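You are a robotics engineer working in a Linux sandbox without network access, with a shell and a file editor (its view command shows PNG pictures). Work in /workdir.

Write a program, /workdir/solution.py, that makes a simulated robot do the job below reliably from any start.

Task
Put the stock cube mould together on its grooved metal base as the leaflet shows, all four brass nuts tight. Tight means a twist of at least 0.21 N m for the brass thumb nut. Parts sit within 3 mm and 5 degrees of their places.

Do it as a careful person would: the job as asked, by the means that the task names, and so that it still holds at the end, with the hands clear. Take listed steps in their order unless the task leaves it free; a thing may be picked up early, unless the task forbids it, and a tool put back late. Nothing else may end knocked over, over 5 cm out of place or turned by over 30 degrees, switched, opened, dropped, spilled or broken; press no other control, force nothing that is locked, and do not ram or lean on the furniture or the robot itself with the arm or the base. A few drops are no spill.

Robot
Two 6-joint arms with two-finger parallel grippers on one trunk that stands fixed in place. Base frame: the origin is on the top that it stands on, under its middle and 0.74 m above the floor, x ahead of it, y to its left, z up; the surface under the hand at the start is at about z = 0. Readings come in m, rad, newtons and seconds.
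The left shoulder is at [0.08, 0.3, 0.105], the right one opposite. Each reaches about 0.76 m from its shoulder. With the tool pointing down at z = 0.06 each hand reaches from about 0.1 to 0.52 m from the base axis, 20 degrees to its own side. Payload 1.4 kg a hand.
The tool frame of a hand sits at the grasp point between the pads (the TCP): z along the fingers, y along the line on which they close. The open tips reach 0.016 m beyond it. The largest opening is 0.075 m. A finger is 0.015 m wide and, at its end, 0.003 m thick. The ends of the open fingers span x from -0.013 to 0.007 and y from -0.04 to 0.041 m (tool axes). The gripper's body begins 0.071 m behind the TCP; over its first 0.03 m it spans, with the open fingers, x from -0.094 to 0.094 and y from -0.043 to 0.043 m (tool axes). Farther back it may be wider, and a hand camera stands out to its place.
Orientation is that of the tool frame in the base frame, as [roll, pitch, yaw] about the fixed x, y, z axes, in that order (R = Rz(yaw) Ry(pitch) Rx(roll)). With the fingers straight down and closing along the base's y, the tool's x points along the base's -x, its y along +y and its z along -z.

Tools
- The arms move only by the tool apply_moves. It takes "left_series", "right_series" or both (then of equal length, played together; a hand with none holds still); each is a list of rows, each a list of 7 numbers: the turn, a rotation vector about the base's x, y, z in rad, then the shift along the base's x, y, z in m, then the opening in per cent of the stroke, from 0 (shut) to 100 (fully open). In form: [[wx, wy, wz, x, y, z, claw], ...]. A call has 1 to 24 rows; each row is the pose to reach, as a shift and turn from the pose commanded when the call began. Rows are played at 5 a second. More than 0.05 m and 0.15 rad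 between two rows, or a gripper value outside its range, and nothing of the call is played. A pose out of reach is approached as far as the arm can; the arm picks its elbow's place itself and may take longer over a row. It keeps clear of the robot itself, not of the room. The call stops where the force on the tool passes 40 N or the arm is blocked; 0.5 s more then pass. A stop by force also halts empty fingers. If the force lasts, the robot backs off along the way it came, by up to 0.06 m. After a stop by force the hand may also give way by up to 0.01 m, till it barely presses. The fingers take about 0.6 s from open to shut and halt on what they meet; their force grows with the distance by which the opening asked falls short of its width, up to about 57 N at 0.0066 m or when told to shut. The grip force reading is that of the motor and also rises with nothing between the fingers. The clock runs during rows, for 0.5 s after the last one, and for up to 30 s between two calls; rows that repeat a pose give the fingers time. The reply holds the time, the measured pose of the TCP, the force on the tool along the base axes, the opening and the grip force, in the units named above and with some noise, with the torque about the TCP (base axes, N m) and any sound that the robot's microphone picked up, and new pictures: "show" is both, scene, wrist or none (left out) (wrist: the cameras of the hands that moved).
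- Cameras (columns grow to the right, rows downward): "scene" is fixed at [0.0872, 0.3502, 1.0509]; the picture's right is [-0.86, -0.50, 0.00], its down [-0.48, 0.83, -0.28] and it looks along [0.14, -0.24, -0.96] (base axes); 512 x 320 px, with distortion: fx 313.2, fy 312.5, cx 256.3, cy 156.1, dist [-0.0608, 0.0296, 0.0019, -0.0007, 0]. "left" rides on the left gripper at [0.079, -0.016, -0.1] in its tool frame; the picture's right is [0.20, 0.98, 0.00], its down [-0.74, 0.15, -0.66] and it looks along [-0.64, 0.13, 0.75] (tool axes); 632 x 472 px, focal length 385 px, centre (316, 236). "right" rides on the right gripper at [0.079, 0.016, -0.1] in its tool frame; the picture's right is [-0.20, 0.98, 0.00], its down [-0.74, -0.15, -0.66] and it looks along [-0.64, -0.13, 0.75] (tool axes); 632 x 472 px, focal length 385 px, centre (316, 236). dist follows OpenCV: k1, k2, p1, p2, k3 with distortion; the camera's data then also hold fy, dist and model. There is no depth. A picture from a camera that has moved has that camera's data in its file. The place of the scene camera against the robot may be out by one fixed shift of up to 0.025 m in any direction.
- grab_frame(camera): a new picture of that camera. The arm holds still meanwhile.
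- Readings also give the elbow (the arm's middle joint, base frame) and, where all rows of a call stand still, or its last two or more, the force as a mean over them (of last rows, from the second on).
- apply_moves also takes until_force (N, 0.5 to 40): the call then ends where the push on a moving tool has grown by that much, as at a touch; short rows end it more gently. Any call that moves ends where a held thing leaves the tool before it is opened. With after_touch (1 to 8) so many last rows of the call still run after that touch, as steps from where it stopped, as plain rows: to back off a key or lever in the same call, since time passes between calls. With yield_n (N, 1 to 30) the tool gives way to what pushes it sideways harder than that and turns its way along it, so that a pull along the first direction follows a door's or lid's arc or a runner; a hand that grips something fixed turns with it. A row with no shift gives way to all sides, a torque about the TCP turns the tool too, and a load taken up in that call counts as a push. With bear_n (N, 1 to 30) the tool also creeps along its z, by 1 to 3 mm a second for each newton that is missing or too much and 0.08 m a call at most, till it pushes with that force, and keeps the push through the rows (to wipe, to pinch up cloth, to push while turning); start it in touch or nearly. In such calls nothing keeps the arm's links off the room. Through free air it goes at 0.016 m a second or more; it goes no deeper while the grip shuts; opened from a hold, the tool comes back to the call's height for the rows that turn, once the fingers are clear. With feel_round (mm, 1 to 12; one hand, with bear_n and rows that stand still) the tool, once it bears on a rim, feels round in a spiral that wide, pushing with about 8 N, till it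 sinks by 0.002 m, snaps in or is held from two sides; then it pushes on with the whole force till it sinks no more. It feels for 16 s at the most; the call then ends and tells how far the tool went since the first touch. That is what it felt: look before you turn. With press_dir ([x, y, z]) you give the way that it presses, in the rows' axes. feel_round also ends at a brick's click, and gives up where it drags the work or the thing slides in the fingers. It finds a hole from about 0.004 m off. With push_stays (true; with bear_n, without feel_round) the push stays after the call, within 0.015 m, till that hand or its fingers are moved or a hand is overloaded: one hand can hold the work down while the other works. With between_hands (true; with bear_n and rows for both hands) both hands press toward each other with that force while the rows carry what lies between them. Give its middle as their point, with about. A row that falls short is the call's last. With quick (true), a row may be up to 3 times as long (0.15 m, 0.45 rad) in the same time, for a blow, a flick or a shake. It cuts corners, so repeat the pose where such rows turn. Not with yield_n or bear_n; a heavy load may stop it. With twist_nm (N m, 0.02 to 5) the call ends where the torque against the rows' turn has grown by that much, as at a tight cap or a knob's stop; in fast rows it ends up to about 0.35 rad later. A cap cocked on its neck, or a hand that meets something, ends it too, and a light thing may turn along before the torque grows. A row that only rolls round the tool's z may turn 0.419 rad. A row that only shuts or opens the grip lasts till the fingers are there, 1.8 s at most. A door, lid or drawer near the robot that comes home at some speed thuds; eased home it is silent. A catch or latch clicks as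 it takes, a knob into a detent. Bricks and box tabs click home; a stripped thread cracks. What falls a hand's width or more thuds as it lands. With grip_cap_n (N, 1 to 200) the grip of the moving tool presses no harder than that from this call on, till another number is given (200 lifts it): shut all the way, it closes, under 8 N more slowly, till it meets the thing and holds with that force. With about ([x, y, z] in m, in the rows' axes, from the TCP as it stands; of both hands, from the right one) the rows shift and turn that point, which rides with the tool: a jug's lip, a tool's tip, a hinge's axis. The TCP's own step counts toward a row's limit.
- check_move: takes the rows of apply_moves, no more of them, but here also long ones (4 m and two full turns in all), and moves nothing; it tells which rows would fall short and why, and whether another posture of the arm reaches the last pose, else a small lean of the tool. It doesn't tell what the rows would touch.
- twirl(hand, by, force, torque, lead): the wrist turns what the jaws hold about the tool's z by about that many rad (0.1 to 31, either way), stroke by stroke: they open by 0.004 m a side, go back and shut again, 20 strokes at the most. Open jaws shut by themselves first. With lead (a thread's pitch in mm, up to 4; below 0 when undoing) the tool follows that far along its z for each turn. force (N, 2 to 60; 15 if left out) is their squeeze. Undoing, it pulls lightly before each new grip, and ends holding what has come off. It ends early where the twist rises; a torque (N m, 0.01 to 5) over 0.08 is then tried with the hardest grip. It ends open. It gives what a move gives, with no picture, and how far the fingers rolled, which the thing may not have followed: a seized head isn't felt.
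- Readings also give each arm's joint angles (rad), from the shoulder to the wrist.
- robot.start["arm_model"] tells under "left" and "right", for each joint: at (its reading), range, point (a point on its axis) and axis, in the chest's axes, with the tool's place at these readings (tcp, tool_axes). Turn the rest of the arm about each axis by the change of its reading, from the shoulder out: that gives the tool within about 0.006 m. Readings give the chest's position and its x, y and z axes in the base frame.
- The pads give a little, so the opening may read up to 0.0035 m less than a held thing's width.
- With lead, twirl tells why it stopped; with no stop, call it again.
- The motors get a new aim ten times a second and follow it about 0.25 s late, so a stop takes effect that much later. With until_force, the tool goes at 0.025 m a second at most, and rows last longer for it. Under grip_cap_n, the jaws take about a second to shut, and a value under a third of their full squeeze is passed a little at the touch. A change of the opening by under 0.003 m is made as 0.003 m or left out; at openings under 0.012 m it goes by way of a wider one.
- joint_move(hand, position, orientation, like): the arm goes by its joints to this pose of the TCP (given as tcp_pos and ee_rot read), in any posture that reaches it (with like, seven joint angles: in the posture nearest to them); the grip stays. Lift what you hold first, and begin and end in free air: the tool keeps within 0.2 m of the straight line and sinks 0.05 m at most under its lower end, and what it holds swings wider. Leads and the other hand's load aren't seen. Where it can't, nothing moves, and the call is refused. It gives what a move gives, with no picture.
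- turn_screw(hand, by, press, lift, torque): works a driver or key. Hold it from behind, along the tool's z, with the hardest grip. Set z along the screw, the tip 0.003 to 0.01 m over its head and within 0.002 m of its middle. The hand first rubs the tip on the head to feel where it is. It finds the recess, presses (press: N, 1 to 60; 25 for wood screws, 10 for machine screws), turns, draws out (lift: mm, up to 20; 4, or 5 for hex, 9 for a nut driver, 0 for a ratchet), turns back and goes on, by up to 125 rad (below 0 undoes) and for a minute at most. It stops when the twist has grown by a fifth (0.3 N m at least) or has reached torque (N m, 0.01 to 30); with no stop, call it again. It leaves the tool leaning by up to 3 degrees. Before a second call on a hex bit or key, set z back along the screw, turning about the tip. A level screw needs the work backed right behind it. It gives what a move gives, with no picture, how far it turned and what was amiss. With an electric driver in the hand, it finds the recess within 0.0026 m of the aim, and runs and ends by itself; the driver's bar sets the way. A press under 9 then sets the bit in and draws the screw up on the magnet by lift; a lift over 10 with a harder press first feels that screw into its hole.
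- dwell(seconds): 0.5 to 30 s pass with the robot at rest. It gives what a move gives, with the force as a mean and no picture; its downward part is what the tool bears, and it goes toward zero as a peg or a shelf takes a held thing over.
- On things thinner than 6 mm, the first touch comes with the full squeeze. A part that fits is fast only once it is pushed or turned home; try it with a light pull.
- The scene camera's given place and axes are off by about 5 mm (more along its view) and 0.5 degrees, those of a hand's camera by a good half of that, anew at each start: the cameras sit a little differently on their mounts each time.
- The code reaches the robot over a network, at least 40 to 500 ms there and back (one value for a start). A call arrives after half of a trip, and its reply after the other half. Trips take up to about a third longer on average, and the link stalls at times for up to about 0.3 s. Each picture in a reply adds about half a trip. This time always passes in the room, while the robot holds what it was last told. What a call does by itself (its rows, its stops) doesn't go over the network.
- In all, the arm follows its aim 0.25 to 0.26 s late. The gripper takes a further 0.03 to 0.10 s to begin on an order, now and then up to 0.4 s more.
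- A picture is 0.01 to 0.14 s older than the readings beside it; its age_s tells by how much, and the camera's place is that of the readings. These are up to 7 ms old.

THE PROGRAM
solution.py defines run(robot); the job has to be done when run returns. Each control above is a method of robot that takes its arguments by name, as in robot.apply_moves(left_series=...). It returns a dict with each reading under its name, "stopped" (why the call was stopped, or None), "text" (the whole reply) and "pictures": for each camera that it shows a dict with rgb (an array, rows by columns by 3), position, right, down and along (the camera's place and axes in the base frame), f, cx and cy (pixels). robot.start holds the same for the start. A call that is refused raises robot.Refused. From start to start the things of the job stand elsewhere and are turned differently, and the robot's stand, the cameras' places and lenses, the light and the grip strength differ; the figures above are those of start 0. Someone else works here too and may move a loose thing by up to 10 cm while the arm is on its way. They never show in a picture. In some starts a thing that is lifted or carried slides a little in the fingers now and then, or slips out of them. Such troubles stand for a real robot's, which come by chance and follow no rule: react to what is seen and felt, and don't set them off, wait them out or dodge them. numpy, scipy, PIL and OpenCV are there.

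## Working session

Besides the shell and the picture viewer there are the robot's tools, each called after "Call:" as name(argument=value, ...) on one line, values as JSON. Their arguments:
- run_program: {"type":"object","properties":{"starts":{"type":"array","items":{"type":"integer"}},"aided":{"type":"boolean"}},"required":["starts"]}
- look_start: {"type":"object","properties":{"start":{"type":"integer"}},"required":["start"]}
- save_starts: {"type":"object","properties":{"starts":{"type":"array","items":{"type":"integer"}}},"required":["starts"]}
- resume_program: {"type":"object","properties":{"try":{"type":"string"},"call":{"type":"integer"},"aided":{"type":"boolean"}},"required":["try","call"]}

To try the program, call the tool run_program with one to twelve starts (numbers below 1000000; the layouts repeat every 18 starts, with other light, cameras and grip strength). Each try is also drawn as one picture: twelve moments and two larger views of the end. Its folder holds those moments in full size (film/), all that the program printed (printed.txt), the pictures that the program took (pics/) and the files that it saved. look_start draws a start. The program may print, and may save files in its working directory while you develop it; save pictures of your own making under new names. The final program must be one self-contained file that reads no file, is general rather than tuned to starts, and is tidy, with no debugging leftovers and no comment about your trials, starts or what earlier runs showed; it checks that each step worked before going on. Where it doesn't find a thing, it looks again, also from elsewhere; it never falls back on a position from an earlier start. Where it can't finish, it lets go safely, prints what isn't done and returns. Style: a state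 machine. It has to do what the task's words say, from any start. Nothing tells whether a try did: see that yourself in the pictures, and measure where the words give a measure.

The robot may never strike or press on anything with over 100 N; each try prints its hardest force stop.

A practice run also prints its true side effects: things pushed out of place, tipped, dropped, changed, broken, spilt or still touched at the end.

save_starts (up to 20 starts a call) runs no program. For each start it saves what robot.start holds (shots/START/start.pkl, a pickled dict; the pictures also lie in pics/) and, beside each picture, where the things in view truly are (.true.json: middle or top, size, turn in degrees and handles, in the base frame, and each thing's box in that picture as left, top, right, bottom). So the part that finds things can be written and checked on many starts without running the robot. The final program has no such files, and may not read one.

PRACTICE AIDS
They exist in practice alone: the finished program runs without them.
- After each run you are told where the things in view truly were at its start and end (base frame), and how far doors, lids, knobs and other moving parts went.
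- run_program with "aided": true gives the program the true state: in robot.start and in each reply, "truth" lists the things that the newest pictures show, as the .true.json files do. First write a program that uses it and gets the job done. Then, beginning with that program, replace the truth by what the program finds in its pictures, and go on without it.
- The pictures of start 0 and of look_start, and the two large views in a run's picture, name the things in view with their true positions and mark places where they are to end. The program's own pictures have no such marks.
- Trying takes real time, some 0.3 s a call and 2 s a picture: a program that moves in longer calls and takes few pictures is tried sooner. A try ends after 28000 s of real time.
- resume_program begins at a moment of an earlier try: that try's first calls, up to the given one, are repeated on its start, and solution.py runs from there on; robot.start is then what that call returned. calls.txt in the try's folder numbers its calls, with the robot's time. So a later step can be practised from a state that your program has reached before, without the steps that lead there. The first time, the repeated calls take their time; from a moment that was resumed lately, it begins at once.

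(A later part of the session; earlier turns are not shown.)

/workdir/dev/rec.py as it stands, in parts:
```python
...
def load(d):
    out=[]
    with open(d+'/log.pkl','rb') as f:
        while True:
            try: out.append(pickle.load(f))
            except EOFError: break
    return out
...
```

Call:
run_program(starts=[400,401,402,403,404,406,407,409,411,412,413,398])

```text
start 400: the program ran to its end; ended at 1884 s after 1123 calls; force stops 0; side effects: none; picture: runs/034_start400/film.png
truly, at the start (base frame, m): mould base middle [0.381, -0.075, 0.039], turned -96.0 degrees; long slat middle [0.21, 0.207, 0.025], turned -103.0 degrees; long slat middle [0.239, 0.2, 0.025], turned -103.0 degrees; long slat middle [0.268, 0.194, 0.025], turned -103.0 degrees; long slat middle [0.297, 0.187, 0.025], turned -103.0 degrees; cross slat middle [0.434, 0.276, 0.021], turned 4.0 degrees; cross slat middle [0.436, 0.244, 0.021], turned 4.0 degrees; cross slat middle [0.438, 0.213, 0.021], turned 4.0 degrees; cross slat middle [0.44, 0.181, 0.021], turned 4.0 degrees; cross slat middle [0.442, 0.149, 0.021], turned 4.0 degrees; cross slat middle [0.444, 0.117, 0.021], turned 4.0 degrees; mould lid middle [0.436, -0.331, 0.018], turned -75.0 degrees; clamp bar middle [0.237, -0.338, 0.006], turned -87.0 degrees; clamp bar middle [0.3, -0.368, 0.006], turned -85.0 degrees; brass thumb nut middle [0.168, -0.183, 0.008], turned 141.0 degrees; brass thumb nut middle [0.097, -0.433, 0.008], turned 80.0 degrees
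truly, at the end (base frame, m): mould base middle [0.381, -0.075, 0.039], turned -96.0 degrees; mould lid middle [0.381, -0.074, 0.059], turned -96.0 degrees; clamp bar middle [0.387, -0.016, 0.06], turned -6.0 degrees; clamp bar middle [0.375, -0.134, 0.06], turned -5.0 degrees; brass thumb nut middle [0.455, -0.142, 0.074], turned 1.0 degrees; brass thumb nut middle [0.467, -0.023, 0.074], turned 46.0 degrees; brass thumb nut middle [0.308, -0.007, 0.074], turned -145.0 degrees; brass thumb nut middle [0.296, -0.127, 0.074], turned 32.0 degrees; handle post middle [0.193, -0.79, 0.056], turned -90.0 degrees; thumb knob middle [0.133, -0.79, 0.023], turned -90.0 degrees; peg board middle [0.163, -0.79, 0.015], turned -90.0 degrees; sesame oil cruet middle [0.123, -0.872, 0.044], turned -90.0 degrees; slat holder middle [0.252, 0.197, 0.008], turned -104.0 degrees; pepper shaker middle [0.196, -0.872, 0.038], turned -90.0 degrees
pick: the lid isn't where it was
inspect: the lid isn't where it was
The mould is together and its four nuts are tight.

start 401: the program ran to its end; ended at 1910 s after 974 calls; force stops 0; side effects: none; picture: runs/034_start401/film.png
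truly, at the start (base frame, m): mould base middle [0.326, 0.222, 0.039], turned -88.0 degrees; long slat middle [0.202, 0.47, 0.025], turned -66.0 degrees; long slat middle [0.229, 0.482, 0.025], turned -66.0 degrees; long slat middle [0.257, 0.494, 0.025], turned -66.0 degrees; long slat middle [0.284, 0.506, 0.025], turned -66.0 degrees; cross slat middle [0.445, 0.574, 0.021], turned 15.0 degrees; cross slat middle [0.453, 0.543, 0.021], turned 15.0 degrees; cross slat middle [0.461, 0.512, 0.021], turned 15.0 degrees; cross slat middle [0.47, 0.482, 0.021], turned 15.0 degrees; cross slat middle [0.478, 0.451, 0.021], turned 15.0 degrees; cross slat middle [0.487, 0.42, 0.021], turned 15.0 degrees; mould lid middle [0.456, -0.008, 0.018], turned -90.0 degrees; clamp bar middle [0.351, -0.047, 0.006], turned -89.0 degrees; clamp bar middle [0.208, -0.026, 0.006], turned 166.0 degrees; brass thumb nut middle [0.226, 0.044, 0.008], turned -119.0 degrees; brass thumb nut middle [0.107, 0.153, 0.008], turned -117.0 degrees
truly, at the end (base frame, m): mould base middle [0.326, 0.222, 0.039], turned -88.0 degrees; cross slat middle [0.324, 0.266, 0.034], turned 2.0 degrees; cross slat middle [0.326, 0.236, 0.034], turned 2.0 degrees; mould lid middle [0.326, 0.222, 0.058], turned -87.0 degrees; clamp bar middle [0.329, 0.162, 0.06], turned 3.0 degrees; clamp bar middle [0.323, 0.282, 0.06], turned -178.0 degrees; brass thumb nut middle [0.244, 0.278, 0.074], turned -102.0 degrees; brass thumb nut middle [0.408, 0.165, 0.074], turned 57.0 degrees; brass thumb nut middle [0.404, 0.285, 0.074], turned -130.0 degrees; handle post middle [0.193, -0.49, 0.056], turned -90.0 degrees; sesame oil cruet middle [0.123, -0.572, 0.044], turned -90.0 degrees; thumb knob middle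 [0.133, -0.49, 0.023], turned -90.0 degrees; pepper shaker middle [0.196, -0.572, 0.038], turned -90.0 degrees; peg board middle [0.163, -0.49, 0.015], turned -90.0 degrees; salt shaker middle [0.123, -0.645, 0.038], turned -90.0 degrees; rice vinegar cruet middle [0.196, -0.645, 0.044], turned -90.0 degrees
The mould is together and its four nuts are tight.

start 402: the program ran to its end; ended at 1786 s after 1077 calls; force stops 0; side effects: none; picture: runs/034_start402/film.png
truly, at the start (base frame, m): mould base middle [0.388, -0.183, 0.039], turned -89.0 degrees; long slat middle [0.138, -0.01, 0.025], turned -106.0 degrees; long slat middle [0.167, -0.018, 0.025], turned -106.0 degrees; long slat middle [0.196, -0.027, 0.025], turned -106.0 degrees; long slat middle [0.225, -0.035, 0.025], turned -106.0 degrees; cross slat middle [0.447, 0.17, 0.021], turned 5.0 degrees; cross slat middle [0.449, 0.139, 0.021], turned 5.0 degrees; cross slat middle [0.452, 0.107, 0.021], turned 5.0 degrees; cross slat middle [0.455, 0.075, 0.021], turned 5.0 degrees; cross slat middle [0.458, 0.044, 0.021], turned 5.0 degrees; cross slat middle [0.461, 0.012, 0.021], turned 5.0 degrees; mould lid middle [0.453, -0.435, 0.018], turned -90.0 degrees; clamp bar middle [0.338, -0.435, 0.006], turned -94.0 degrees; clamp bar middle [0.288, -0.452, 0.006], turned -92.0 degrees; brass thumb nut middle [0.232, -0.182, 0.008], turned -122.0 degrees; brass thumb nut middle [0.226, -0.435, 0.008], turned -44.0 degrees
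truly, at the end (base frame, m): mould base middle [0.388, -0.183, 0.039], turned -89.0 degrees; long slat middle [0.342, -0.184, 0.03], turned -89.0 degrees; long slat middle [0.372, -0.183, 0.03], turned -89.0 degrees; long slat middle [0.432, -0.183, 0.03], turned 91.0 degrees; long slat middle [0.402, -0.183, 0.03], turned -89.0 degrees; cross slat middle [0.386, -0.138, 0.034], turned 1.0 degrees; cross slat middle [0.386, -0.108, 0.034], turned 1.0 degrees; cross slat middle [0.387, -0.168, 0.034], turned 1.0 degrees; cross slat middle [0.387, -0.198, 0.034], turned 1.0 degrees; cross slat middle [0.387, -0.228, 0.034], turned 1.0 degrees; cross slat middle [0.388, -0.258, 0.034], turned 1.0 degrees; mould lid middle [0.388, -0.185, 0.058], turned 91.0 degrees; clamp bar middle [0.388, -0.244, 0.06], turned 1.0 degrees; clamp bar middle [0.387, -0.123, 0.06], turned 0.0 degrees; brass thumb nut middle [0.468, -0.242, 0.074], turned -77.0 degrees; brass thumb nut middle [0.308, -0.244, 0.074], turned -160.0 degrees
pick: the right arm has met something
carry: right arm: stopped in row 11 (right hand): the held thing left the tool; the commanded pose is now the measured one
The mould is together and its four nuts are tight.

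start 403: the program ran to its end; ended at 1774 s after 1027 calls; force stops 0; side effects: none; picture: runs/034_start403/film.png
truly, at the start (base frame, m): mould base middle [0.39, -0.193, 0.039], turned -97.0 degrees; long slat middle [0.16, 0.068, 0.025], turned -97.0 degrees; long slat middle [0.19, 0.065, 0.025], turned -97.0 degrees; long slat middle [0.22, 0.061, 0.025], turned -97.0 degrees; long slat middle [0.25, 0.058, 0.025], turned -97.0 degrees; cross slat middle [0.465, 0.166, 0.021], turned 17.0 degrees; cross slat middle [0.474, 0.136, 0.021], turned 17.0 degrees; cross slat middle [0.483, 0.105, 0.021], turned 17.0 degrees; cross slat middle [0.493, 0.075, 0.021], turned 17.0 degrees; cross slat middle [0.502, 0.045, 0.021], turned 17.0 degrees; cross slat middle [0.511, 0.014, 0.021], turned 17.0 degrees; mould lid middle [0.402, -0.46, 0.018], turned -81.0 degrees; clamp bar middle [0.154, -0.241, 0.006], turned -86.0 degrees; clamp bar middle [0.285, -0.441, 0.006], turned -90.0 degrees; brass thumb nut middle [0.224, -0.207, 0.008], turned 120.0 degrees; brass thumb nut middle [0.163, -0.44, 0.008], turned -103.0 degrees
truly, at the end (base frame, m): mould base middle [0.39, -0.193, 0.039], turned -97.0 degrees; long slat middle [0.345, -0.188, 0.03], turned -97.0 degrees; cross slat middle [0.395, -0.148, 0.034], turned -7.0 degrees; mould lid middle [0.391, -0.192, 0.059], turned 83.0 degrees; clamp bar middle [0.398, -0.134, 0.06], turned -7.0 degrees; clamp bar middle [0.384, -0.252, 0.06], turned -7.0 degrees; brass thumb nut middle [0.463, -0.262, 0.074], turned 88.0 degrees; brass thumb nut middle [0.476, -0.143, 0.074], turned -137.0 degrees; brass thumb nut middle [0.304, -0.244, 0.074], turned -145.0 degrees; brass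 thumb nut middle [0.318, -0.125, 0.074], turned 122.0 degrees; handle post middle [0.193, -0.89, 0.056], turned -90.0 degrees; thumb knob middle [0.133, -0.89, 0.023], turned -90.0 degrees; peg board middle [0.163, -0.89, 0.015], turned -90.0 degrees
The mould is together and its four nuts are tight.

start 404: the program ran to its end; ended at 1632 s after 1001 calls; force stops 0; side effects: none; picture: runs/034_start404/film.png
truly, at the start (base frame, m): mould base middle [0.307, 0.084, 0.039], turned -87.0 degrees; long slat middle [0.155, 0.33, 0.025], turned -78.0 degrees; long slat middle [0.185, 0.336, 0.025], turned -78.0 degrees; long slat middle [0.214, 0.342, 0.025], turned -78.0 degrees; long slat middle [0.243, 0.348, 0.025], turned -78.0 degrees; cross slat middle [0.4, 0.402, 0.021], turned 11.0 degrees; cross slat middle [0.406, 0.371, 0.021], turned 11.0 degrees; cross slat middle [0.412, 0.34, 0.021], turned 11.0 degrees; cross slat middle [0.418, 0.309, 0.021], turned 11.0 degrees; cross slat middle [0.424, 0.277, 0.021], turned 11.0 degrees; cross slat middle [0.43, 0.246, 0.021], turned 11.0 degrees; mould lid middle [0.403, -0.185, 0.018], turned -90.0 degrees; clamp bar middle [0.303, -0.174, 0.006], turned -90.0 degrees; clamp bar middle [0.168, -0.162, 0.006], turned -9.0 degrees; brass thumb nut middle [0.239, -0.076, 0.008], turned -1.0 degrees; brass thumb nut middle [0.129, -0.245, 0.008], turned -67.0 degrees
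truly, at the end (base frame, m): mould base middle [0.307, 0.084, 0.039], turned -88.0 degrees; mould lid middle [0.307, 0.083, 0.058], turned -88.0 degrees; clamp bar middle [0.309, 0.023, 0.06], turned -178.0 degrees; clamp bar middle [0.304, 0.143, 0.06], turned 2.0 degrees; brass thumb nut middle [0.23, 0.021, 0.074], turned 150.0 degrees; brass thumb nut middle [0.389, 0.027, 0.074], turned -125.0 degrees; brass thumb nut middle [0.384, 0.147, 0.074], turned 131.0 degrees; handle post middle [0.143, -0.64, 0.056], turned -90.0 degrees; thumb knob middle [0.083, -0.64, 0.023], turned -90.0 degrees; peg board middle [0.113, -0.64, 0.015], turned -90.0 degrees; sesame oil cruet middle [0.073, -0.722, 0.044], turned -90.0 degrees; pepper shaker middle [0.146, -0.722, 0.038], turned -90.0 degrees; slat holder middle [0.199, 0.339, 0.008], turned -79.0 degrees; rice vinegar cruet middle [0.146, -0.795, 0.044], turned -90.0 degrees; salt shaker middle [0.073, -0.795, 0.038], turned -90.0 degrees; cruet stand middle [0.268, -0.76, 0.063], turned -90.0 degrees
The mould is together and its four nuts are tight.

start 406: the program ran to its end; ended at 1912 s after 1229 calls; force stops 0; side effects: none; picture: runs/034_start406/film.png
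truly, at the start (base frame, m): mould base middle [0.381, -0.094, 0.039], turned -103.0 degrees; long slat middle [0.22, 0.188, 0.025], turned -92.0 degrees; long slat middle [0.25, 0.187, 0.025], turned -92.0 degrees; long slat middle [0.28, 0.186, 0.025], turned -92.0 degrees; long slat middle [0.31, 0.186, 0.025], turned -92.0 degrees; cross slat middle [0.534, 0.257, 0.021], turned -26.0 degrees; cross slat middle [0.52, 0.229, 0.021], turned -26.0 degrees; cross slat middle [0.506, 0.2, 0.021], turned -26.0 degrees; cross slat middle [0.492, 0.171, 0.021], turned -26.0 degrees; cross slat middle [0.478, 0.143, 0.021], turned -26.0 degrees; cross slat middle [0.464, 0.114, 0.021], turned -26.0 degrees; mould lid middle [0.46, -0.367, 0.018], turned -88.0 degrees; clamp bar middle [0.352, -0.336, 0.006], turned -91.0 degrees; clamp bar middle [0.125, -0.471, 0.006], turned -116.0 degrees; brass thumb nut middle [0.337, -0.509, 0.008], turned -134.0 degrees; brass thumb nut middle [0.23, -0.129, 0.008], turned 83.0 degrees
truly, at the end (base frame, m): mould base middle [0.381, -0.094, 0.039], turned -103.0 degrees; mould lid middle [0.38, -0.094, 0.058], turned 77.0 degrees; clamp bar middle [0.367, -0.153, 0.06], turned -13.0 degrees; clamp bar middle [0.394, -0.035, 0.06], turned -13.0 degrees; brass thumb nut middle [0.445, -0.17, 0.074], turned -125.0 degrees; brass thumb nut middle [0.472, -0.053, 0.074], turned 90.0 degrees; brass thumb nut middle [0.289, -0.134, 0.074], turned -134.0 degrees; brass thumb nut middle [0.317, -0.017, 0.074], turned -77.0 degrees; handle post middle [0.193, -0.79, 0.056], turned -90.0 degrees; thumb knob middle [0.133, -0.79, 0.023], turned -90.0 degrees; peg board middle [0.163, -0.79, 0.015], turned -90.0 degrees; sesame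 oil cruet middle [0.123, -0.872, 0.044], turned -90.0 degrees; pepper shaker middle [0.196, -0.872, 0.038], turned -90.0 degrees; slat holder middle [0.262, 0.187, 0.008], turned -91.0 degrees
The mould is together and its four nuts are tight.

start 407: the program ran to its end; ended at 1649 s after 1027 calls; force stops 0; side effects: none; picture: runs/034_start407/film.png
truly, at the start (base frame, m): mould base middle [0.386, 0.122, 0.039], turned -89.0 degrees; long slat middle [0.205, 0.352, 0.025], turned -74.0 degrees; long slat middle [0.234, 0.36, 0.025], turned -74.0 degrees; long slat middle [0.263, 0.368, 0.025], turned -74.0 degrees; long slat middle [0.291, 0.376, 0.025], turned -74.0 degrees; cross slat middle [0.439, 0.445, 0.021], turned 20.0 degrees; cross slat middle [0.45, 0.415, 0.021], turned 20.0 degrees; cross slat middle [0.461, 0.385, 0.021], turned 20.0 degrees; cross slat middle [0.472, 0.356, 0.021], turned 20.0 degrees; cross slat middle [0.483, 0.326, 0.021], turned 20.0 degrees; cross slat middle [0.494, 0.296, 0.021], turned 20.0 degrees; mould lid middle [0.448, -0.116, 0.018], turned -92.0 degrees; clamp bar middle [0.334, -0.145, 0.006], turned -93.0 degrees; clamp bar middle [0.246, -0.168, 0.006], turned -79.0 degrees; brass thumb nut middle [0.161, 0.18, 0.008], turned 160.0 degrees; brass thumb nut middle [0.233, 0.215, 0.008], turned -111.0 degrees
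truly, at the end (base frame, m): mould base middle [0.386, 0.122, 0.039], turned -89.0 degrees; cross slat middle [0.386, 0.137, 0.034], turned 1.0 degrees; cross slat middle [0.385, 0.167, 0.034], turned 1.0 degrees; mould lid middle [0.385, 0.121, 0.059], turned -88.0 degrees; clamp bar middle [0.387, 0.062, 0.06], turned 2.0 degrees; clamp bar middle [0.384, 0.182, 0.06], turned 2.0 degrees; brass thumb nut middle [0.465, 0.184, 0.074], turned 15.0 degrees; brass thumb nut middle [0.305, 0.18, 0.074], turned -99.0 degrees; brass thumb nut middle [0.468, 0.064, 0.074], turned 84.0 degrees; brass thumb nut middle [0.308, 0.06, 0.074], turned 115.0 degrees; handle post middle [0.193, -0.59, 0.056], turned -90.0 degrees; thumb knob middle [0.133, -0.59, 0.023], turned -90.0 degrees; peg board middle [0.163, -0.59, 0.015], turned -90.0 degrees; sesame oil cruet middle [0.123, -0.672, 0.044], turned -90.0 degrees; pepper shaker middle [0.196, -0.672, 0.038], turned -90.0 degrees; salt shaker middle [0.123, -0.745, 0.038], turned -90.0 degrees
The mould is together and its four nuts are tight.

start 409: the program ran to its end; ended at 1981 s after 1046 calls; force stops 0; side effects: none; picture: runs/034_start409/film.png
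truly, at the start (base frame, m): mould base middle [0.226, 0.073, 0.039], turned -4.0 degrees; long slat middle [0.183, 0.331, 0.025], turned -74.0 degrees; long slat middle [0.212, 0.339, 0.025], turned -74.0 degrees; long slat middle [0.24, 0.347, 0.025], turned -74.0 degrees; long slat middle [0.269, 0.355, 0.025], turned -74.0 degrees; cross slat middle [0.404, 0.383, 0.021], turned 3.0 degrees; cross slat middle [0.406, 0.351, 0.021], turned 3.0 degrees; cross slat middle [0.407, 0.319, 0.021], turned 3.0 degrees; cross slat middle [0.409, 0.287, 0.021], turned 3.0 degrees; cross slat middle [0.41, 0.256, 0.021], turned 3.0 degrees; cross slat middle [0.412, 0.224, 0.021], turned 3.0 degrees; mould lid middle [0.401, -0.191, 0.018], turned -91.0 degrees; clamp bar middle [0.289, -0.193, 0.006], turned -92.0 degrees; clamp bar middle [0.204, -0.14, 0.006], turned -86.0 degrees; brass thumb nut middle [0.021, -0.178, 0.008], turned 179.0 degrees; brass thumb nut middle [0.454, -0.033, 0.008], turned 136.0 degrees
truly, at the end (base frame, m): mould base middle [0.226, 0.073, 0.039], turned -4.0 degrees; mould lid middle [0.225, 0.073, 0.059], turned -3.0 degrees; clamp bar middle [0.167, 0.076, 0.06], turned -94.0 degrees; clamp bar middle [0.285, 0.069, 0.06], turned -93.0 degrees; brass thumb nut middle [0.291, 0.149, 0.074], turned 94.0 degrees; brass thumb nut middle [0.281, -0.011, 0.074], turned -110.0 degrees; brass thumb nut middle [0.171, 0.157, 0.074], turned -102.0 degrees; brass thumb nut middle [0.161, -0.003, 0.074], turned -120.0 degrees; handle post middle [0.143, -0.64, 0.056], turned -90.0 degrees; thumb knob middle [0.083, -0.64, 0.023], turned -90.0 degrees; peg board middle [0.113, -0.64, 0.015], turned -90.0 degrees; sesame oil cruet middle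 [0.073, -0.722, 0.044], turned -90.0 degrees; pepper shaker middle [0.146, -0.722, 0.038], turned -90.0 degrees; slat holder middle [0.226, 0.343, 0.008], turned -75.0 degrees; salt shaker middle [0.073, -0.795, 0.038], turned -90.0 degrees; rice vinegar cruet middle [0.146, -0.795, 0.044], turned -90.0 degrees
pick: left arm: row 17 (row 17: the arm would meet the other arm; short by 0.035 m and 0.105 rad)
The mould is together and its four nuts are tight.

start 411: the program ran to its end; ended at 3275 s after 1650 calls; force stops 0; side effects: none; picture: runs/034_start411/film.png
truly, at the start (base frame, m): mould base middle [0.368, 0.11, 0.039], turned -90.0 degrees; long slat middle [0.231, 0.359, 0.025], turned -74.0 degrees; long slat middle [0.26, 0.367, 0.025], turned -74.0 degrees; long slat middle [0.288, 0.376, 0.025], turned -74.0 degrees; long slat middle [0.317, 0.384, 0.025], turned -74.0 degrees; cross slat middle [0.46, 0.457, 0.021], turned 13.0 degrees; cross slat middle [0.467, 0.426, 0.021], turned 13.0 degrees; cross slat middle [0.474, 0.395, 0.021], turned 13.0 degrees; cross slat middle [0.481, 0.364, 0.021], turned 13.0 degrees; cross slat middle [0.488, 0.333, 0.021], turned 13.0 degrees; cross slat middle [0.495, 0.302, 0.021], turned 13.0 degrees; mould lid middle [0.461, -0.136, 0.018], turned 90.0 degrees; clamp bar middle [0.349, -0.125, 0.006], turned -92.0 degrees; clamp bar middle [0.302, -0.15, 0.006], turned -90.0 degrees; brass thumb nut middle [0.508, 0.089, 0.008], turned 10.0 degrees; brass thumb nut middle [0.243, -0.235, 0.008], turned -139.0 degrees
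truly, at the end (base frame, m): mould base middle [0.373, 0.112, 0.039], turned -92.0 degrees; cross slat middle [0.371, 0.037, 0.034], turned -2.0 degrees; mould lid middle [0.373, 0.11, 0.058], turned 88.0 degrees; clamp bar middle [0.372, 0.052, 0.06], turned -2.0 degrees; clamp bar middle [0.375, 0.172, 0.06], turned -2.0 degrees; brass thumb nut middle [0.455, 0.169, 0.074], turned 29.0 degrees; brass thumb nut middle [0.291, 0.055, 0.074], turned 179.0 degrees; brass thumb nut middle [0.295, 0.175, 0.074], turned 14.0 degrees; handle post middle [0.193, -0.59, 0.056], turned -90.0 degrees; thumb knob middle [0.133, -0.59, 0.023], turned -90.0 degrees; peg board middle [0.163, -0.59, 0.015], turned -90.0 degrees; sesame oil cruet middle [0.123, -0.672, 0.044], turned -90.0 degrees; pepper shaker middle [0.196, -0.672, 0.038], turned -90.0 degrees; salt shaker middle [0.123, -0.745, 0.038], turned -90.0 degrees; rice vinegar cruet middle [0.196, -0.745, 0.044], turned -90.0 degrees; slat holder middle [0.273, 0.371, 0.008], turned -74.0 degrees
fit: the bar doesn't go home
fit: the bar doesn't go home
fit: the bar doesn't go home
fit: the bar doesn't go home
fit: the base isn't where it was
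fit: the bar doesn't go home
fit: the bar doesn't go home
carry: left arm: stopped in row 4 (left hand): the held thing left the tool; the commanded pose is now the measured one
pick: the fingers didn't close on the nut as they should
The mould is together and its four nuts are tight.

start 412: the program ran to its end; ended at 2027 s after 1163 calls; force stops 0; side effects: none; picture: runs/034_start412/film.png
truly, at the start (base frame, m): mould base middle [0.397, -0.079, 0.039], turned -92.0 degrees; long slat middle [0.137, 0.146, 0.025], turned -106.0 degrees; long slat middle [0.166, 0.138, 0.025], turned -106.0 degrees; long slat middle [0.195, 0.13, 0.025], turned -106.0 degrees; long slat middle [0.224, 0.122, 0.025], turned -106.0 degrees; cross slat middle [0.489, 0.263, 0.021], turned -17.0 degrees; cross slat middle [0.48, 0.232, 0.021], turned -17.0 degrees; cross slat middle [0.47, 0.202, 0.021], turned -17.0 degrees; cross slat middle [0.46, 0.172, 0.021], turned -17.0 degrees; cross slat middle [0.451, 0.141, 0.021], turned -17.0 degrees; cross slat middle [0.441, 0.111, 0.021], turned -17.0 degrees; mould lid middle [0.451, -0.315, 0.018], turned -90.0 degrees; clamp bar middle [0.322, -0.331, 0.006], turned -66.0 degrees; clamp bar middle [0.276, -0.516, 0.006], turned -7.0 degrees; brass thumb nut middle [0.236, -0.301, 0.008], turned -68.0 degrees; brass thumb nut middle [0.246, -0.135, 0.008], turned -166.0 degrees
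truly, at the end (base frame, m): mould base middle [0.396, -0.079, 0.039], turned -92.0 degrees; mould lid middle [0.396, -0.079, 0.058], turned 89.0 degrees; clamp bar middle [0.394, -0.139, 0.06], turned -2.0 degrees; clamp bar middle [0.398, -0.02, 0.06], turned -2.0 degrees; brass thumb nut middle [0.314, -0.137, 0.074], turned 61.0 degrees; brass thumb nut middle [0.319, -0.017, 0.074], turned 79.0 degrees; brass thumb nut middle [0.474, -0.142, 0.074], turned 113.0 degrees; brass thumb nut middle [0.478, -0.022, 0.074], turned -83.0 degrees; handle post middle [0.193, -0.79, 0.056], turned -90.0 degrees; thumb knob middle [0.133, -0.79, 0.023], turned -90.0 degrees; peg board middle [0.163, -0.79, 0.015], turned -90.0 degrees; sesame oil cruet middle [0.123, -0.872, 0.044], turned -90.0 degrees; pepper shaker middle [0.196, -0.872, 0.038], turned -90.0 degrees; slat holder middle [0.18, 0.134, 0.008], turned -105.0 degrees
inspect: the cross slat isn't where it was
The mould is together and its four nuts are tight.

start 413: the program ran to its end; ended at 2035 s after 1135 calls; force stops 0; side effects: none; picture: runs/034_start413/film.png
truly, at the start (base frame, m): mould base middle [0.399, -0.004, 0.039], turned -91.0 degrees; long slat middle [0.191, 0.238, 0.025], turned -87.0 degrees; long slat middle [0.221, 0.239, 0.025], turned -87.0 degrees; long slat middle [0.251, 0.241, 0.025], turned -87.0 degrees; long slat middle [0.281, 0.242, 0.025], turned -87.0 degrees; cross slat middle [0.462, 0.353, 0.021], turned -3.0 degrees; cross slat middle [0.46, 0.322, 0.021], turned -3.0 degrees; cross slat middle [0.459, 0.29, 0.021], turned -3.0 degrees; cross slat middle [0.457, 0.258, 0.021], turned -3.0 degrees; cross slat middle [0.455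, 0.226, 0.021], turned -3.0 degrees; cross slat middle [0.454, 0.194, 0.021], turned -3.0 degrees; mould lid middle [0.44, -0.262, 0.018], turned -86.0 degrees; clamp bar middle [0.201, -0.369, 0.006], turned -125.0 degrees; clamp bar middle [0.272, 0.023, 0.006], turned -89.0 degrees; brass thumb nut middle [0.177, 0.05, 0.008], turned 85.0 degrees; brass thumb nut middle [0.164, -0.075, 0.008], turned 24.0 degrees
truly, at the end (base frame, m): mould base middle [0.399, -0.004, 0.039], turned -91.0 degrees; mould lid middle [0.399, -0.002, 0.059], turned -91.0 degrees; clamp bar middle [0.398, -0.064, 0.06], turned 179.0 degrees; clamp bar middle [0.4, 0.057, 0.06], turned -1.0 degrees; brass thumb nut middle [0.32, 0.058, 0.074], turned 73.0 degrees; brass thumb nut middle [0.478, -0.065, 0.074], turned 177.0 degrees; brass thumb nut middle [0.48, 0.055, 0.074], turned 173.0 degrees; brass thumb nut middle [0.318, -0.062, 0.074], turned 83.0 degrees; handle post middle [0.193, -0.69, 0.056], turned -90.0 degrees; thumb knob middle [0.133, -0.69, 0.023], turned -90.0 degrees; peg board middle [0.163, -0.69, 0.015], turned -90.0 degrees; sesame oil cruet middle [0.123, -0.772, 0.044], turned -90.0 degrees; pepper shaker middle [0.196, -0.772, 0.038], turned -90.0 degrees; slat holder middle [0.235, 0.24, 0.008], turned -87.0 degrees; salt shaker middle [0.123, -0.845, 0.038], turned -90.0 degrees; rice vinegar cruet middle [0.196, -0.845, 0.044], turned -90.0 degrees
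The mould is together and its four nuts are tight.

start 398: the program ran to its end; ended at 2028 s after 1098 calls; force stops 0; side effects: none; picture: runs/034_start398/film.png
truly, at the start (base frame, m): mould base middle [0.382, 0.056, 0.039], turned -89.0 degrees; long slat middle [0.234, 0.298, 0.025], turned -80.0 degrees; long slat middle [0.264, 0.304, 0.025], turned -80.0 degrees; long slat middle [0.293, 0.309, 0.025], turned -80.0 degrees; long slat middle [0.323, 0.314, 0.025], turned -80.0 degrees; cross slat middle [0.476, 0.392, 0.021], turned 5.0 degrees; cross slat middle [0.479, 0.361, 0.021], turned 5.0 degrees; cross slat middle [0.482, 0.329, 0.021], turned 5.0 degrees; cross slat middle [0.484, 0.297, 0.021], turned 5.0 degrees; cross slat middle [0.487, 0.266, 0.021], turned 5.0 degrees; cross slat middle [0.489, 0.234, 0.021], turned 5.0 degrees; mould lid middle [0.444, -0.179, 0.018], turned -92.0 degrees; clamp bar middle [0.346, -0.185, 0.006], turned -90.0 degrees; clamp bar middle [0.305, -0.371, 0.006], turned 3.0 degrees; brass thumb nut middle [0.235, -0.019, 0.008], turned -177.0 degrees; brass thumb nut middle [0.29, -0.096, 0.008], turned -164.0 degrees
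truly, at the end (base frame, m): mould base middle [0.382, 0.056, 0.039], turned -90.0 degrees; mould lid middle [0.381, 0.055, 0.058], turned -90.0 degrees; clamp bar middle [0.382, -0.005, 0.06], turned -180.0 degrees; clamp bar middle [0.382, 0.115, 0.06], turned 0.0 degrees; brass thumb nut middle [0.462, 0.116, 0.074], turned -109.0 degrees; brass thumb nut middle [0.462, -0.004, 0.074], turned -162.0 degrees; brass thumb nut middle [0.302, -0.005, 0.074], turned -4.0 degrees; brass thumb nut middle [0.302, 0.115, 0.074], turned 68.0 degrees; handle post middle [0.193, -0.64, 0.056], turned -90.0 degrees; thumb knob middle [0.133, -0.64, 0.023], turned -90.0 degrees; peg board middle [0.163, -0.64, 0.015], turned -90.0 degrees; sesame oil cruet middle [0.123, -0.722, 0.044], turned -90.0 degrees; pepper shaker middle [0.196, -0.722, 0.038], turned -90.0 degrees; salt shaker middle [0.123, -0.795, 0.038], turned -90.0 degrees; slat holder middle [0.278, 0.306, 0.008], turned -80.0 degrees; rice vinegar cruet middle [0.196, -0.795, 0.044], turned -90.0 degrees
The mould is together and its four nuts are tight.
```

View /workdir/runs/034_start411/film.png

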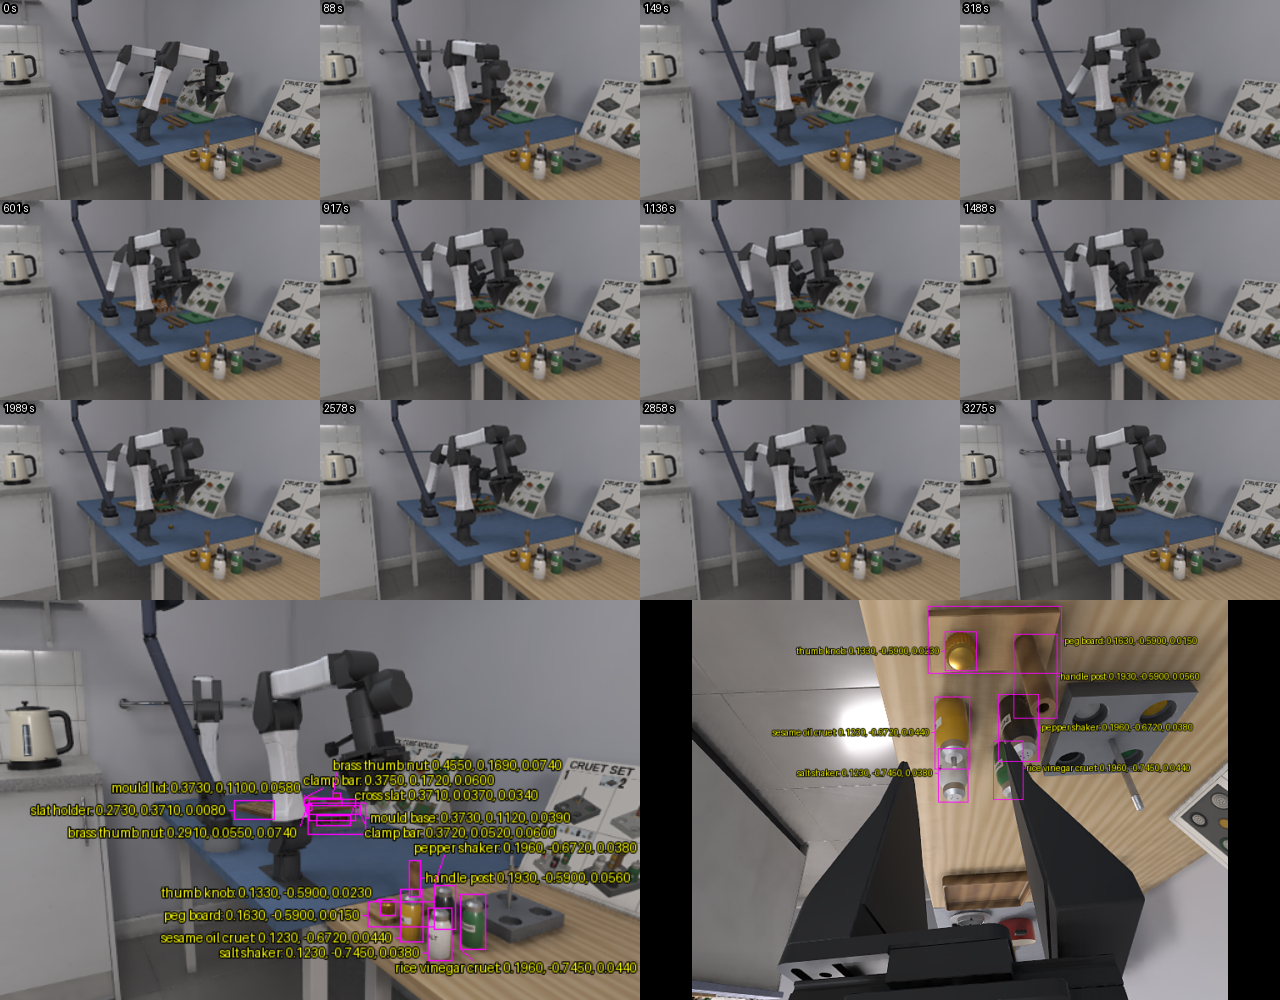

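```bash
cd /workdir; ls runs/034_start411; ls runs/034_start411/pics | wc -l; ls runs/034_start411/pics | tail -5; head -5 runs/034_start411/calls.txt | cut -c1-300; cat runs/034_start411/printed.txt; cat dev/mont.py
```

```text
calls.txt
film
film.png
pics
printed.txt
solution.py
1024
992_left.png
995_left.json
995_left.png
997_left.json
997_left.png
1 1.4 s check_move
2 5.1 s apply_moves
3 6.2 s apply_moves
4 6.8 s check_move
5 9.6 s apply_moves
fit: the bar doesn't go home
fit: the bar doesn't go home
fit: the bar doesn't go home
fit: the bar doesn't go home
fit: the base isn't where it was
fit: the bar doesn't go home
fit: the bar doesn't go home
carry: left arm: stopped in row 4 (left hand): the held thing left the tool; the commanded pose is now the measured one
pick: the fingers didn't close on the nut as they should
The mould is together and its four nuts are tight.
import cv2, numpy as np, sys
# usage: mont.py out cols scale [r] files...
out,cols,scale=sys.argv[1],int(sys.argv[2]),float(sys.argv[3]); fs=sys.argv[4:]
rot=False
if fs[0]=='r': rot=True; fs=fs[1:]
ims=[]
for f in fs:
    im=cv2.imread(f)
    if rot: im=im[::-1,::-1].copy()
    im=cv2.resize(im,None,fx=scale,fy=scale,interpolation=cv2.INTER_CUBIC if scale>1 else cv2.INTER_AREA)
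    cv2.putText(im,f.split('/')[-1][:-4],(4,14),0,0.5,(0,255,255),1); ims.append(im)
h=max(i.shape[0] for i in ims); w=max(i.shape[1] for i in ims)
ims=[cv2.copyMakeBorder(i,0,h-i.shape[0],0,w-i.shape[1],0) for i in ims]
while len(ims)%cols: ims.append(np.zeros_like(ims[0]))
cv2.imwrite(out,np.vstack([np.hstack(ims[r:r+cols]) for r in range(0,len(ims),cols)]))
```

```bash
cd /workdir; python3 - <<'E'
import glob,json,os,numpy as np
fs=sorted(glob.glob('runs/034_start411/pics/*.json'),key=lambda f:int(os.path.basename(f).split('_')[0]))
print(json.load(open(fs[200])))
for f in fs[150:340:3]:
    d=json.load(open(f)); print(os.path.basename(f),np.round(d['position'],3),end=' | ')
E
```

```text
{'position': [0.2477, 0.1533, 0.1478], 'right': [-0.2072, 0.9618, -0.1785], 'down': [0.2969, 0.2357, 0.9253], 'along': [0.9322, 0.1387, -0.3345], 'f': 385.0, 'cx': 316.0, 'cy': 236.0, 'age_s': 0.031}
472_left.json [0.262 0.152 0.171] | 481_left.json [0.256 0.152 0.162] | 486_left.json [0.246 0.153 0.165] | 494_left.json [0.244 0.154 0.15 ] | 502_left.json [0.244 0.154 0.138] | 513_left.json [0.259 0.151 0.155] | 521_left.json [0.252 0.154 0.194] | 528_left.json [0.251 0.154 0.16 ] | 539_left.json [0.249 0.153 0.156] | 544_left.json [0.25  0.152 0.16 ] | 555_left.json [0.254 0.154 0.149] | 566_left.json [0.239 0.153 0.149] | 574_left.json [0.252 0.155 0.152] | 584_left.json [0.255 0.152 0.138] | 592_left.json [0.246 0.154 0.155] | 601_left.json [0.247 0.151 0.148] | 609_left.json [0.244 0.152 0.143] | 618_left.json [0.247 0.153 0.142] | 626_left.json [0.239 0.152 0.147] | 636_left.json [0.235 0.154 0.14 ] | 644_left.json [0.248 0.155 0.144] | 655_left.json [0.251 0.153 0.138] | 662_left.json [0.251 0.152 0.17 ] | 669_left.json [0.242 0.152 0.142] | 678_left.json [0.242 0.152 0.14 ]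 | 685_left.json [0.247 0.152 0.146] | 697_left.json [0.25  0.149 0.134] | 703_left.json [0.236 0.151 0.145] | 715_left.json [0.239 0.151 0.134] | 721_left.json [0.244 0.154 0.134] | 730_left.json [0.248 0.151 0.128] | 737_left.json [0.248 0.152 0.129] | 744_left.json [0.238 0.15  0.14 ] | 752_left.json [0.24  0.152 0.134] | 762_left.json [0.241 0.15  0.128] | 767_left.json [0.241 0.154 0.133] | 777_left.json [0.245 0.152 0.125] | 787_left.json [0.23  0.154 0.126] | 797_left.json [0.234 0.156 0.132] | 804_scene.json [-0.404 -1.332  0.424] | 810_left.json [0.149 0.19  0.253] | 816_left.json [0.204 0.278 0.25 ] | 822_left.json [0.19  0.382 0.253] | 828_left.json [0.239 0.038 0.131] | 836_left.json [0.24  0.036 0.126] | 845_left.json [0.241 0.037 0.125] | 854_left.json [0.245 0.038 0.124] | 863_left.json [0.239 0.039 0.125] | 873_left.json [0.231 0.041 0.113] | 884_left.json [0.247 0.039 0.124] | 892_left.json [0.239 0.037 0.159] | 899_left.json [0.24  0.038 0.13 ] | 908_left.json [0.241 0.037 0.124] | 915_left.json [0.243 0.039 0.127] | 925_left.json [0.238 0.037 0.125] | 935_left.json [0.237 0.038 0.122] | 944_left.json [0.236 0.039 0.121] | 952_left.json [0.246 0.04  0.125] | 960_left.json [0.247 0.037 0.117] | 967_left.json [0.249 0.037 0.117] | 975_left.json [0.238 0.038 0.13 ] | 984_left.json [0.239 0.035 0.124] | 992_left.json [0.242 0.038 0.123] | 1000_left.json [0.246 0.037 0.118] | 
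```

```bash
cd /workdir; ls runs/034_start411/pics/*.png | sed 's/.*\///' | sort -n | awk -F_ '$1>425 && $1<475 || $1>995 && $1<1130' | tr '\n' ' '; P=runs/034_start411/pics; python3 dev/mont.py dev/a.png 3 0.8 $P/472_left.png $P/502_left.png $P/584_left.png $P/730_left.png $P/787_left.png $P/810_left.png $P/828_left.png $P/873_left.png $P/1000_left.png
```

```text
427_left.png 431_left.png 435_left.png 439_left.png 445_left.png 447_left.png 449_left.png 451_left.png 454_left.png 458_left.png 460_left.png 464_left.png 469_left.png 472_left.png 997_left.png 1000_left.png 1003_left.png 1005_left.png 1009_left.png 1012_left.png 1015_left.png 1019_left.png 1022_left.png 1025_left.png 1026_left.png 1030_left.png 1032_left.png 1034_left.png 1037_left.png 1040_left.png 1043_left.png 1050_scene.png 1053_right.png 1055_right.png 1057_right.png 1061_left.png 1063_left.png 1066_left.png 1070_left.png 1074_left.png 1077_left.png 1079_left.png 1081_left.png 1083_left.png 1089_left.png 1093_left.png 1098_left.png 1101_left.png 1103_left.png 1105_left.png 1108_left.png 1111_left.png 1113_left.png 1117_left.png 1120_left.png 1121_left.png 1125_left.png 1127_left.png 1129_left.png 
```

View /workdir/dev/a.png

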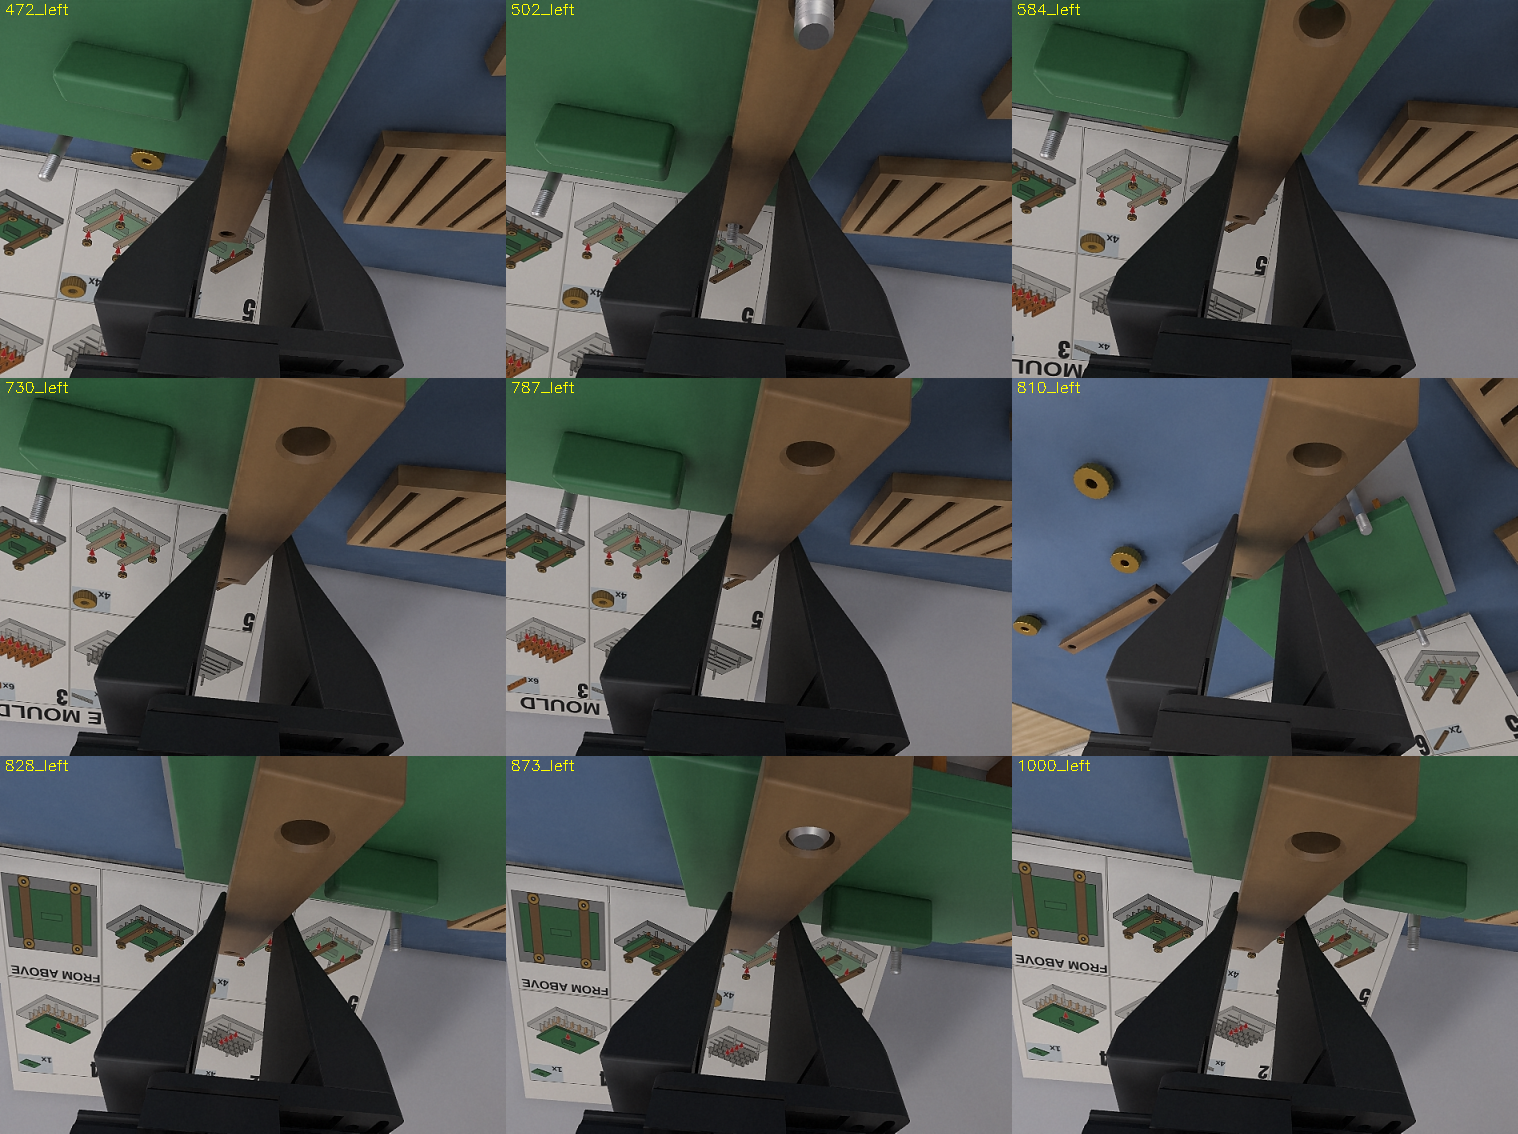

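```bash
cd /workdir; ls runs/034_start411/pics/*.png | sed 's/.*\///' | sort -n | awk -F_ '$1>440 && $1<560' | tr '\n' ' '; P=runs/034_start411/pics; python3 dev/mont.py dev/a.png 4 0.62 $(ls $P/*.png | sed 's/.*\///' | sort -n | awk -F_ '$1>=464 && $1<=528' | sed "s#^#$P/#"); sed -n 465,525p runs/034_start411/calls.txt | tr '\n' ';'
```

```text
445_left.png 447_left.png 449_left.png 451_left.png 454_left.png 458_left.png 460_left.png 464_left.png 469_left.png 472_left.png 475_left.png 478_left.png 481_left.png 482_left.png 484_left.png 486_left.png 488_left.png 491_left.png 494_left.png 498_left.png 501_left.png 502_left.png 506_left.png 510_left.png 513_left.png 516_left.png 519_left.png 521_left.png 523_left.png 525_left.png 528_left.png 532_left.png 536_left.png 539_left.png 541_left.png 542_left.png 544_left.png 546_left.png 552_left.png 555_left.png 557_left.png 465 892.9 s apply_moves;466 895.2 s apply_moves;467 896.7 s apply_moves;468 897.9 s apply_moves;469 900.0 s apply_moves;470 901.0 s apply_moves;471 902.7 s apply_moves;472 903.8 s apply_moves;473 905.2 s apply_moves;474 906.5 s apply_moves;475 908.0 s apply_moves;476 909.3 s apply_moves;477 910.4 s apply_moves;478 915.6 s apply_moves;479 916.9 s apply_moves;480 918.0 s apply_moves;481 923.7 s apply_moves;482 925.1 s apply_moves;483 926.4 s apply_moves;484 927.6 s apply_moves;485 933.2 s apply_moves;486 934.6 s apply_moves;487 935.7 s apply_moves;488 937.8 s apply_moves;489 938.9 s apply_moves;490 940.9 s apply_moves;491 942.8 s apply_moves;492 943.9 s apply_moves;493 945.5 s apply_moves;494 946.5 s apply_moves;495 948.0 s apply_moves;496 949.1 s apply_moves;497 950.1 s apply_moves;498 951.5 s apply_moves;499 952.8 s apply_moves;500 954.0 s apply_moves;501 959.7 s apply_moves;502 961.0 s apply_moves;503 962.0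 s apply_moves;504 964.1 s apply_moves;505 965.2 s apply_moves;506 966.6 s apply_moves;507 967.7 s apply_moves;508 969.6 s apply_moves;509 970.8 s apply_moves;510 971.9 s apply_moves;511 973.3 s apply_moves;512 974.5 s apply_moves;513 975.8 s apply_moves;514 981.1 s apply_moves;515 982.4 s apply_moves;516 983.5 s apply_moves;517 985.1 s apply_moves;518 986.4 s apply_moves;519 987.5 s apply_moves;520 989.4 s apply_moves;521 990.5 s apply_moves;522 992.0 s apply_moves;523 993.3 s apply_moves;524 994.7 s apply_moves;525 995.8 s apply_moves;
```

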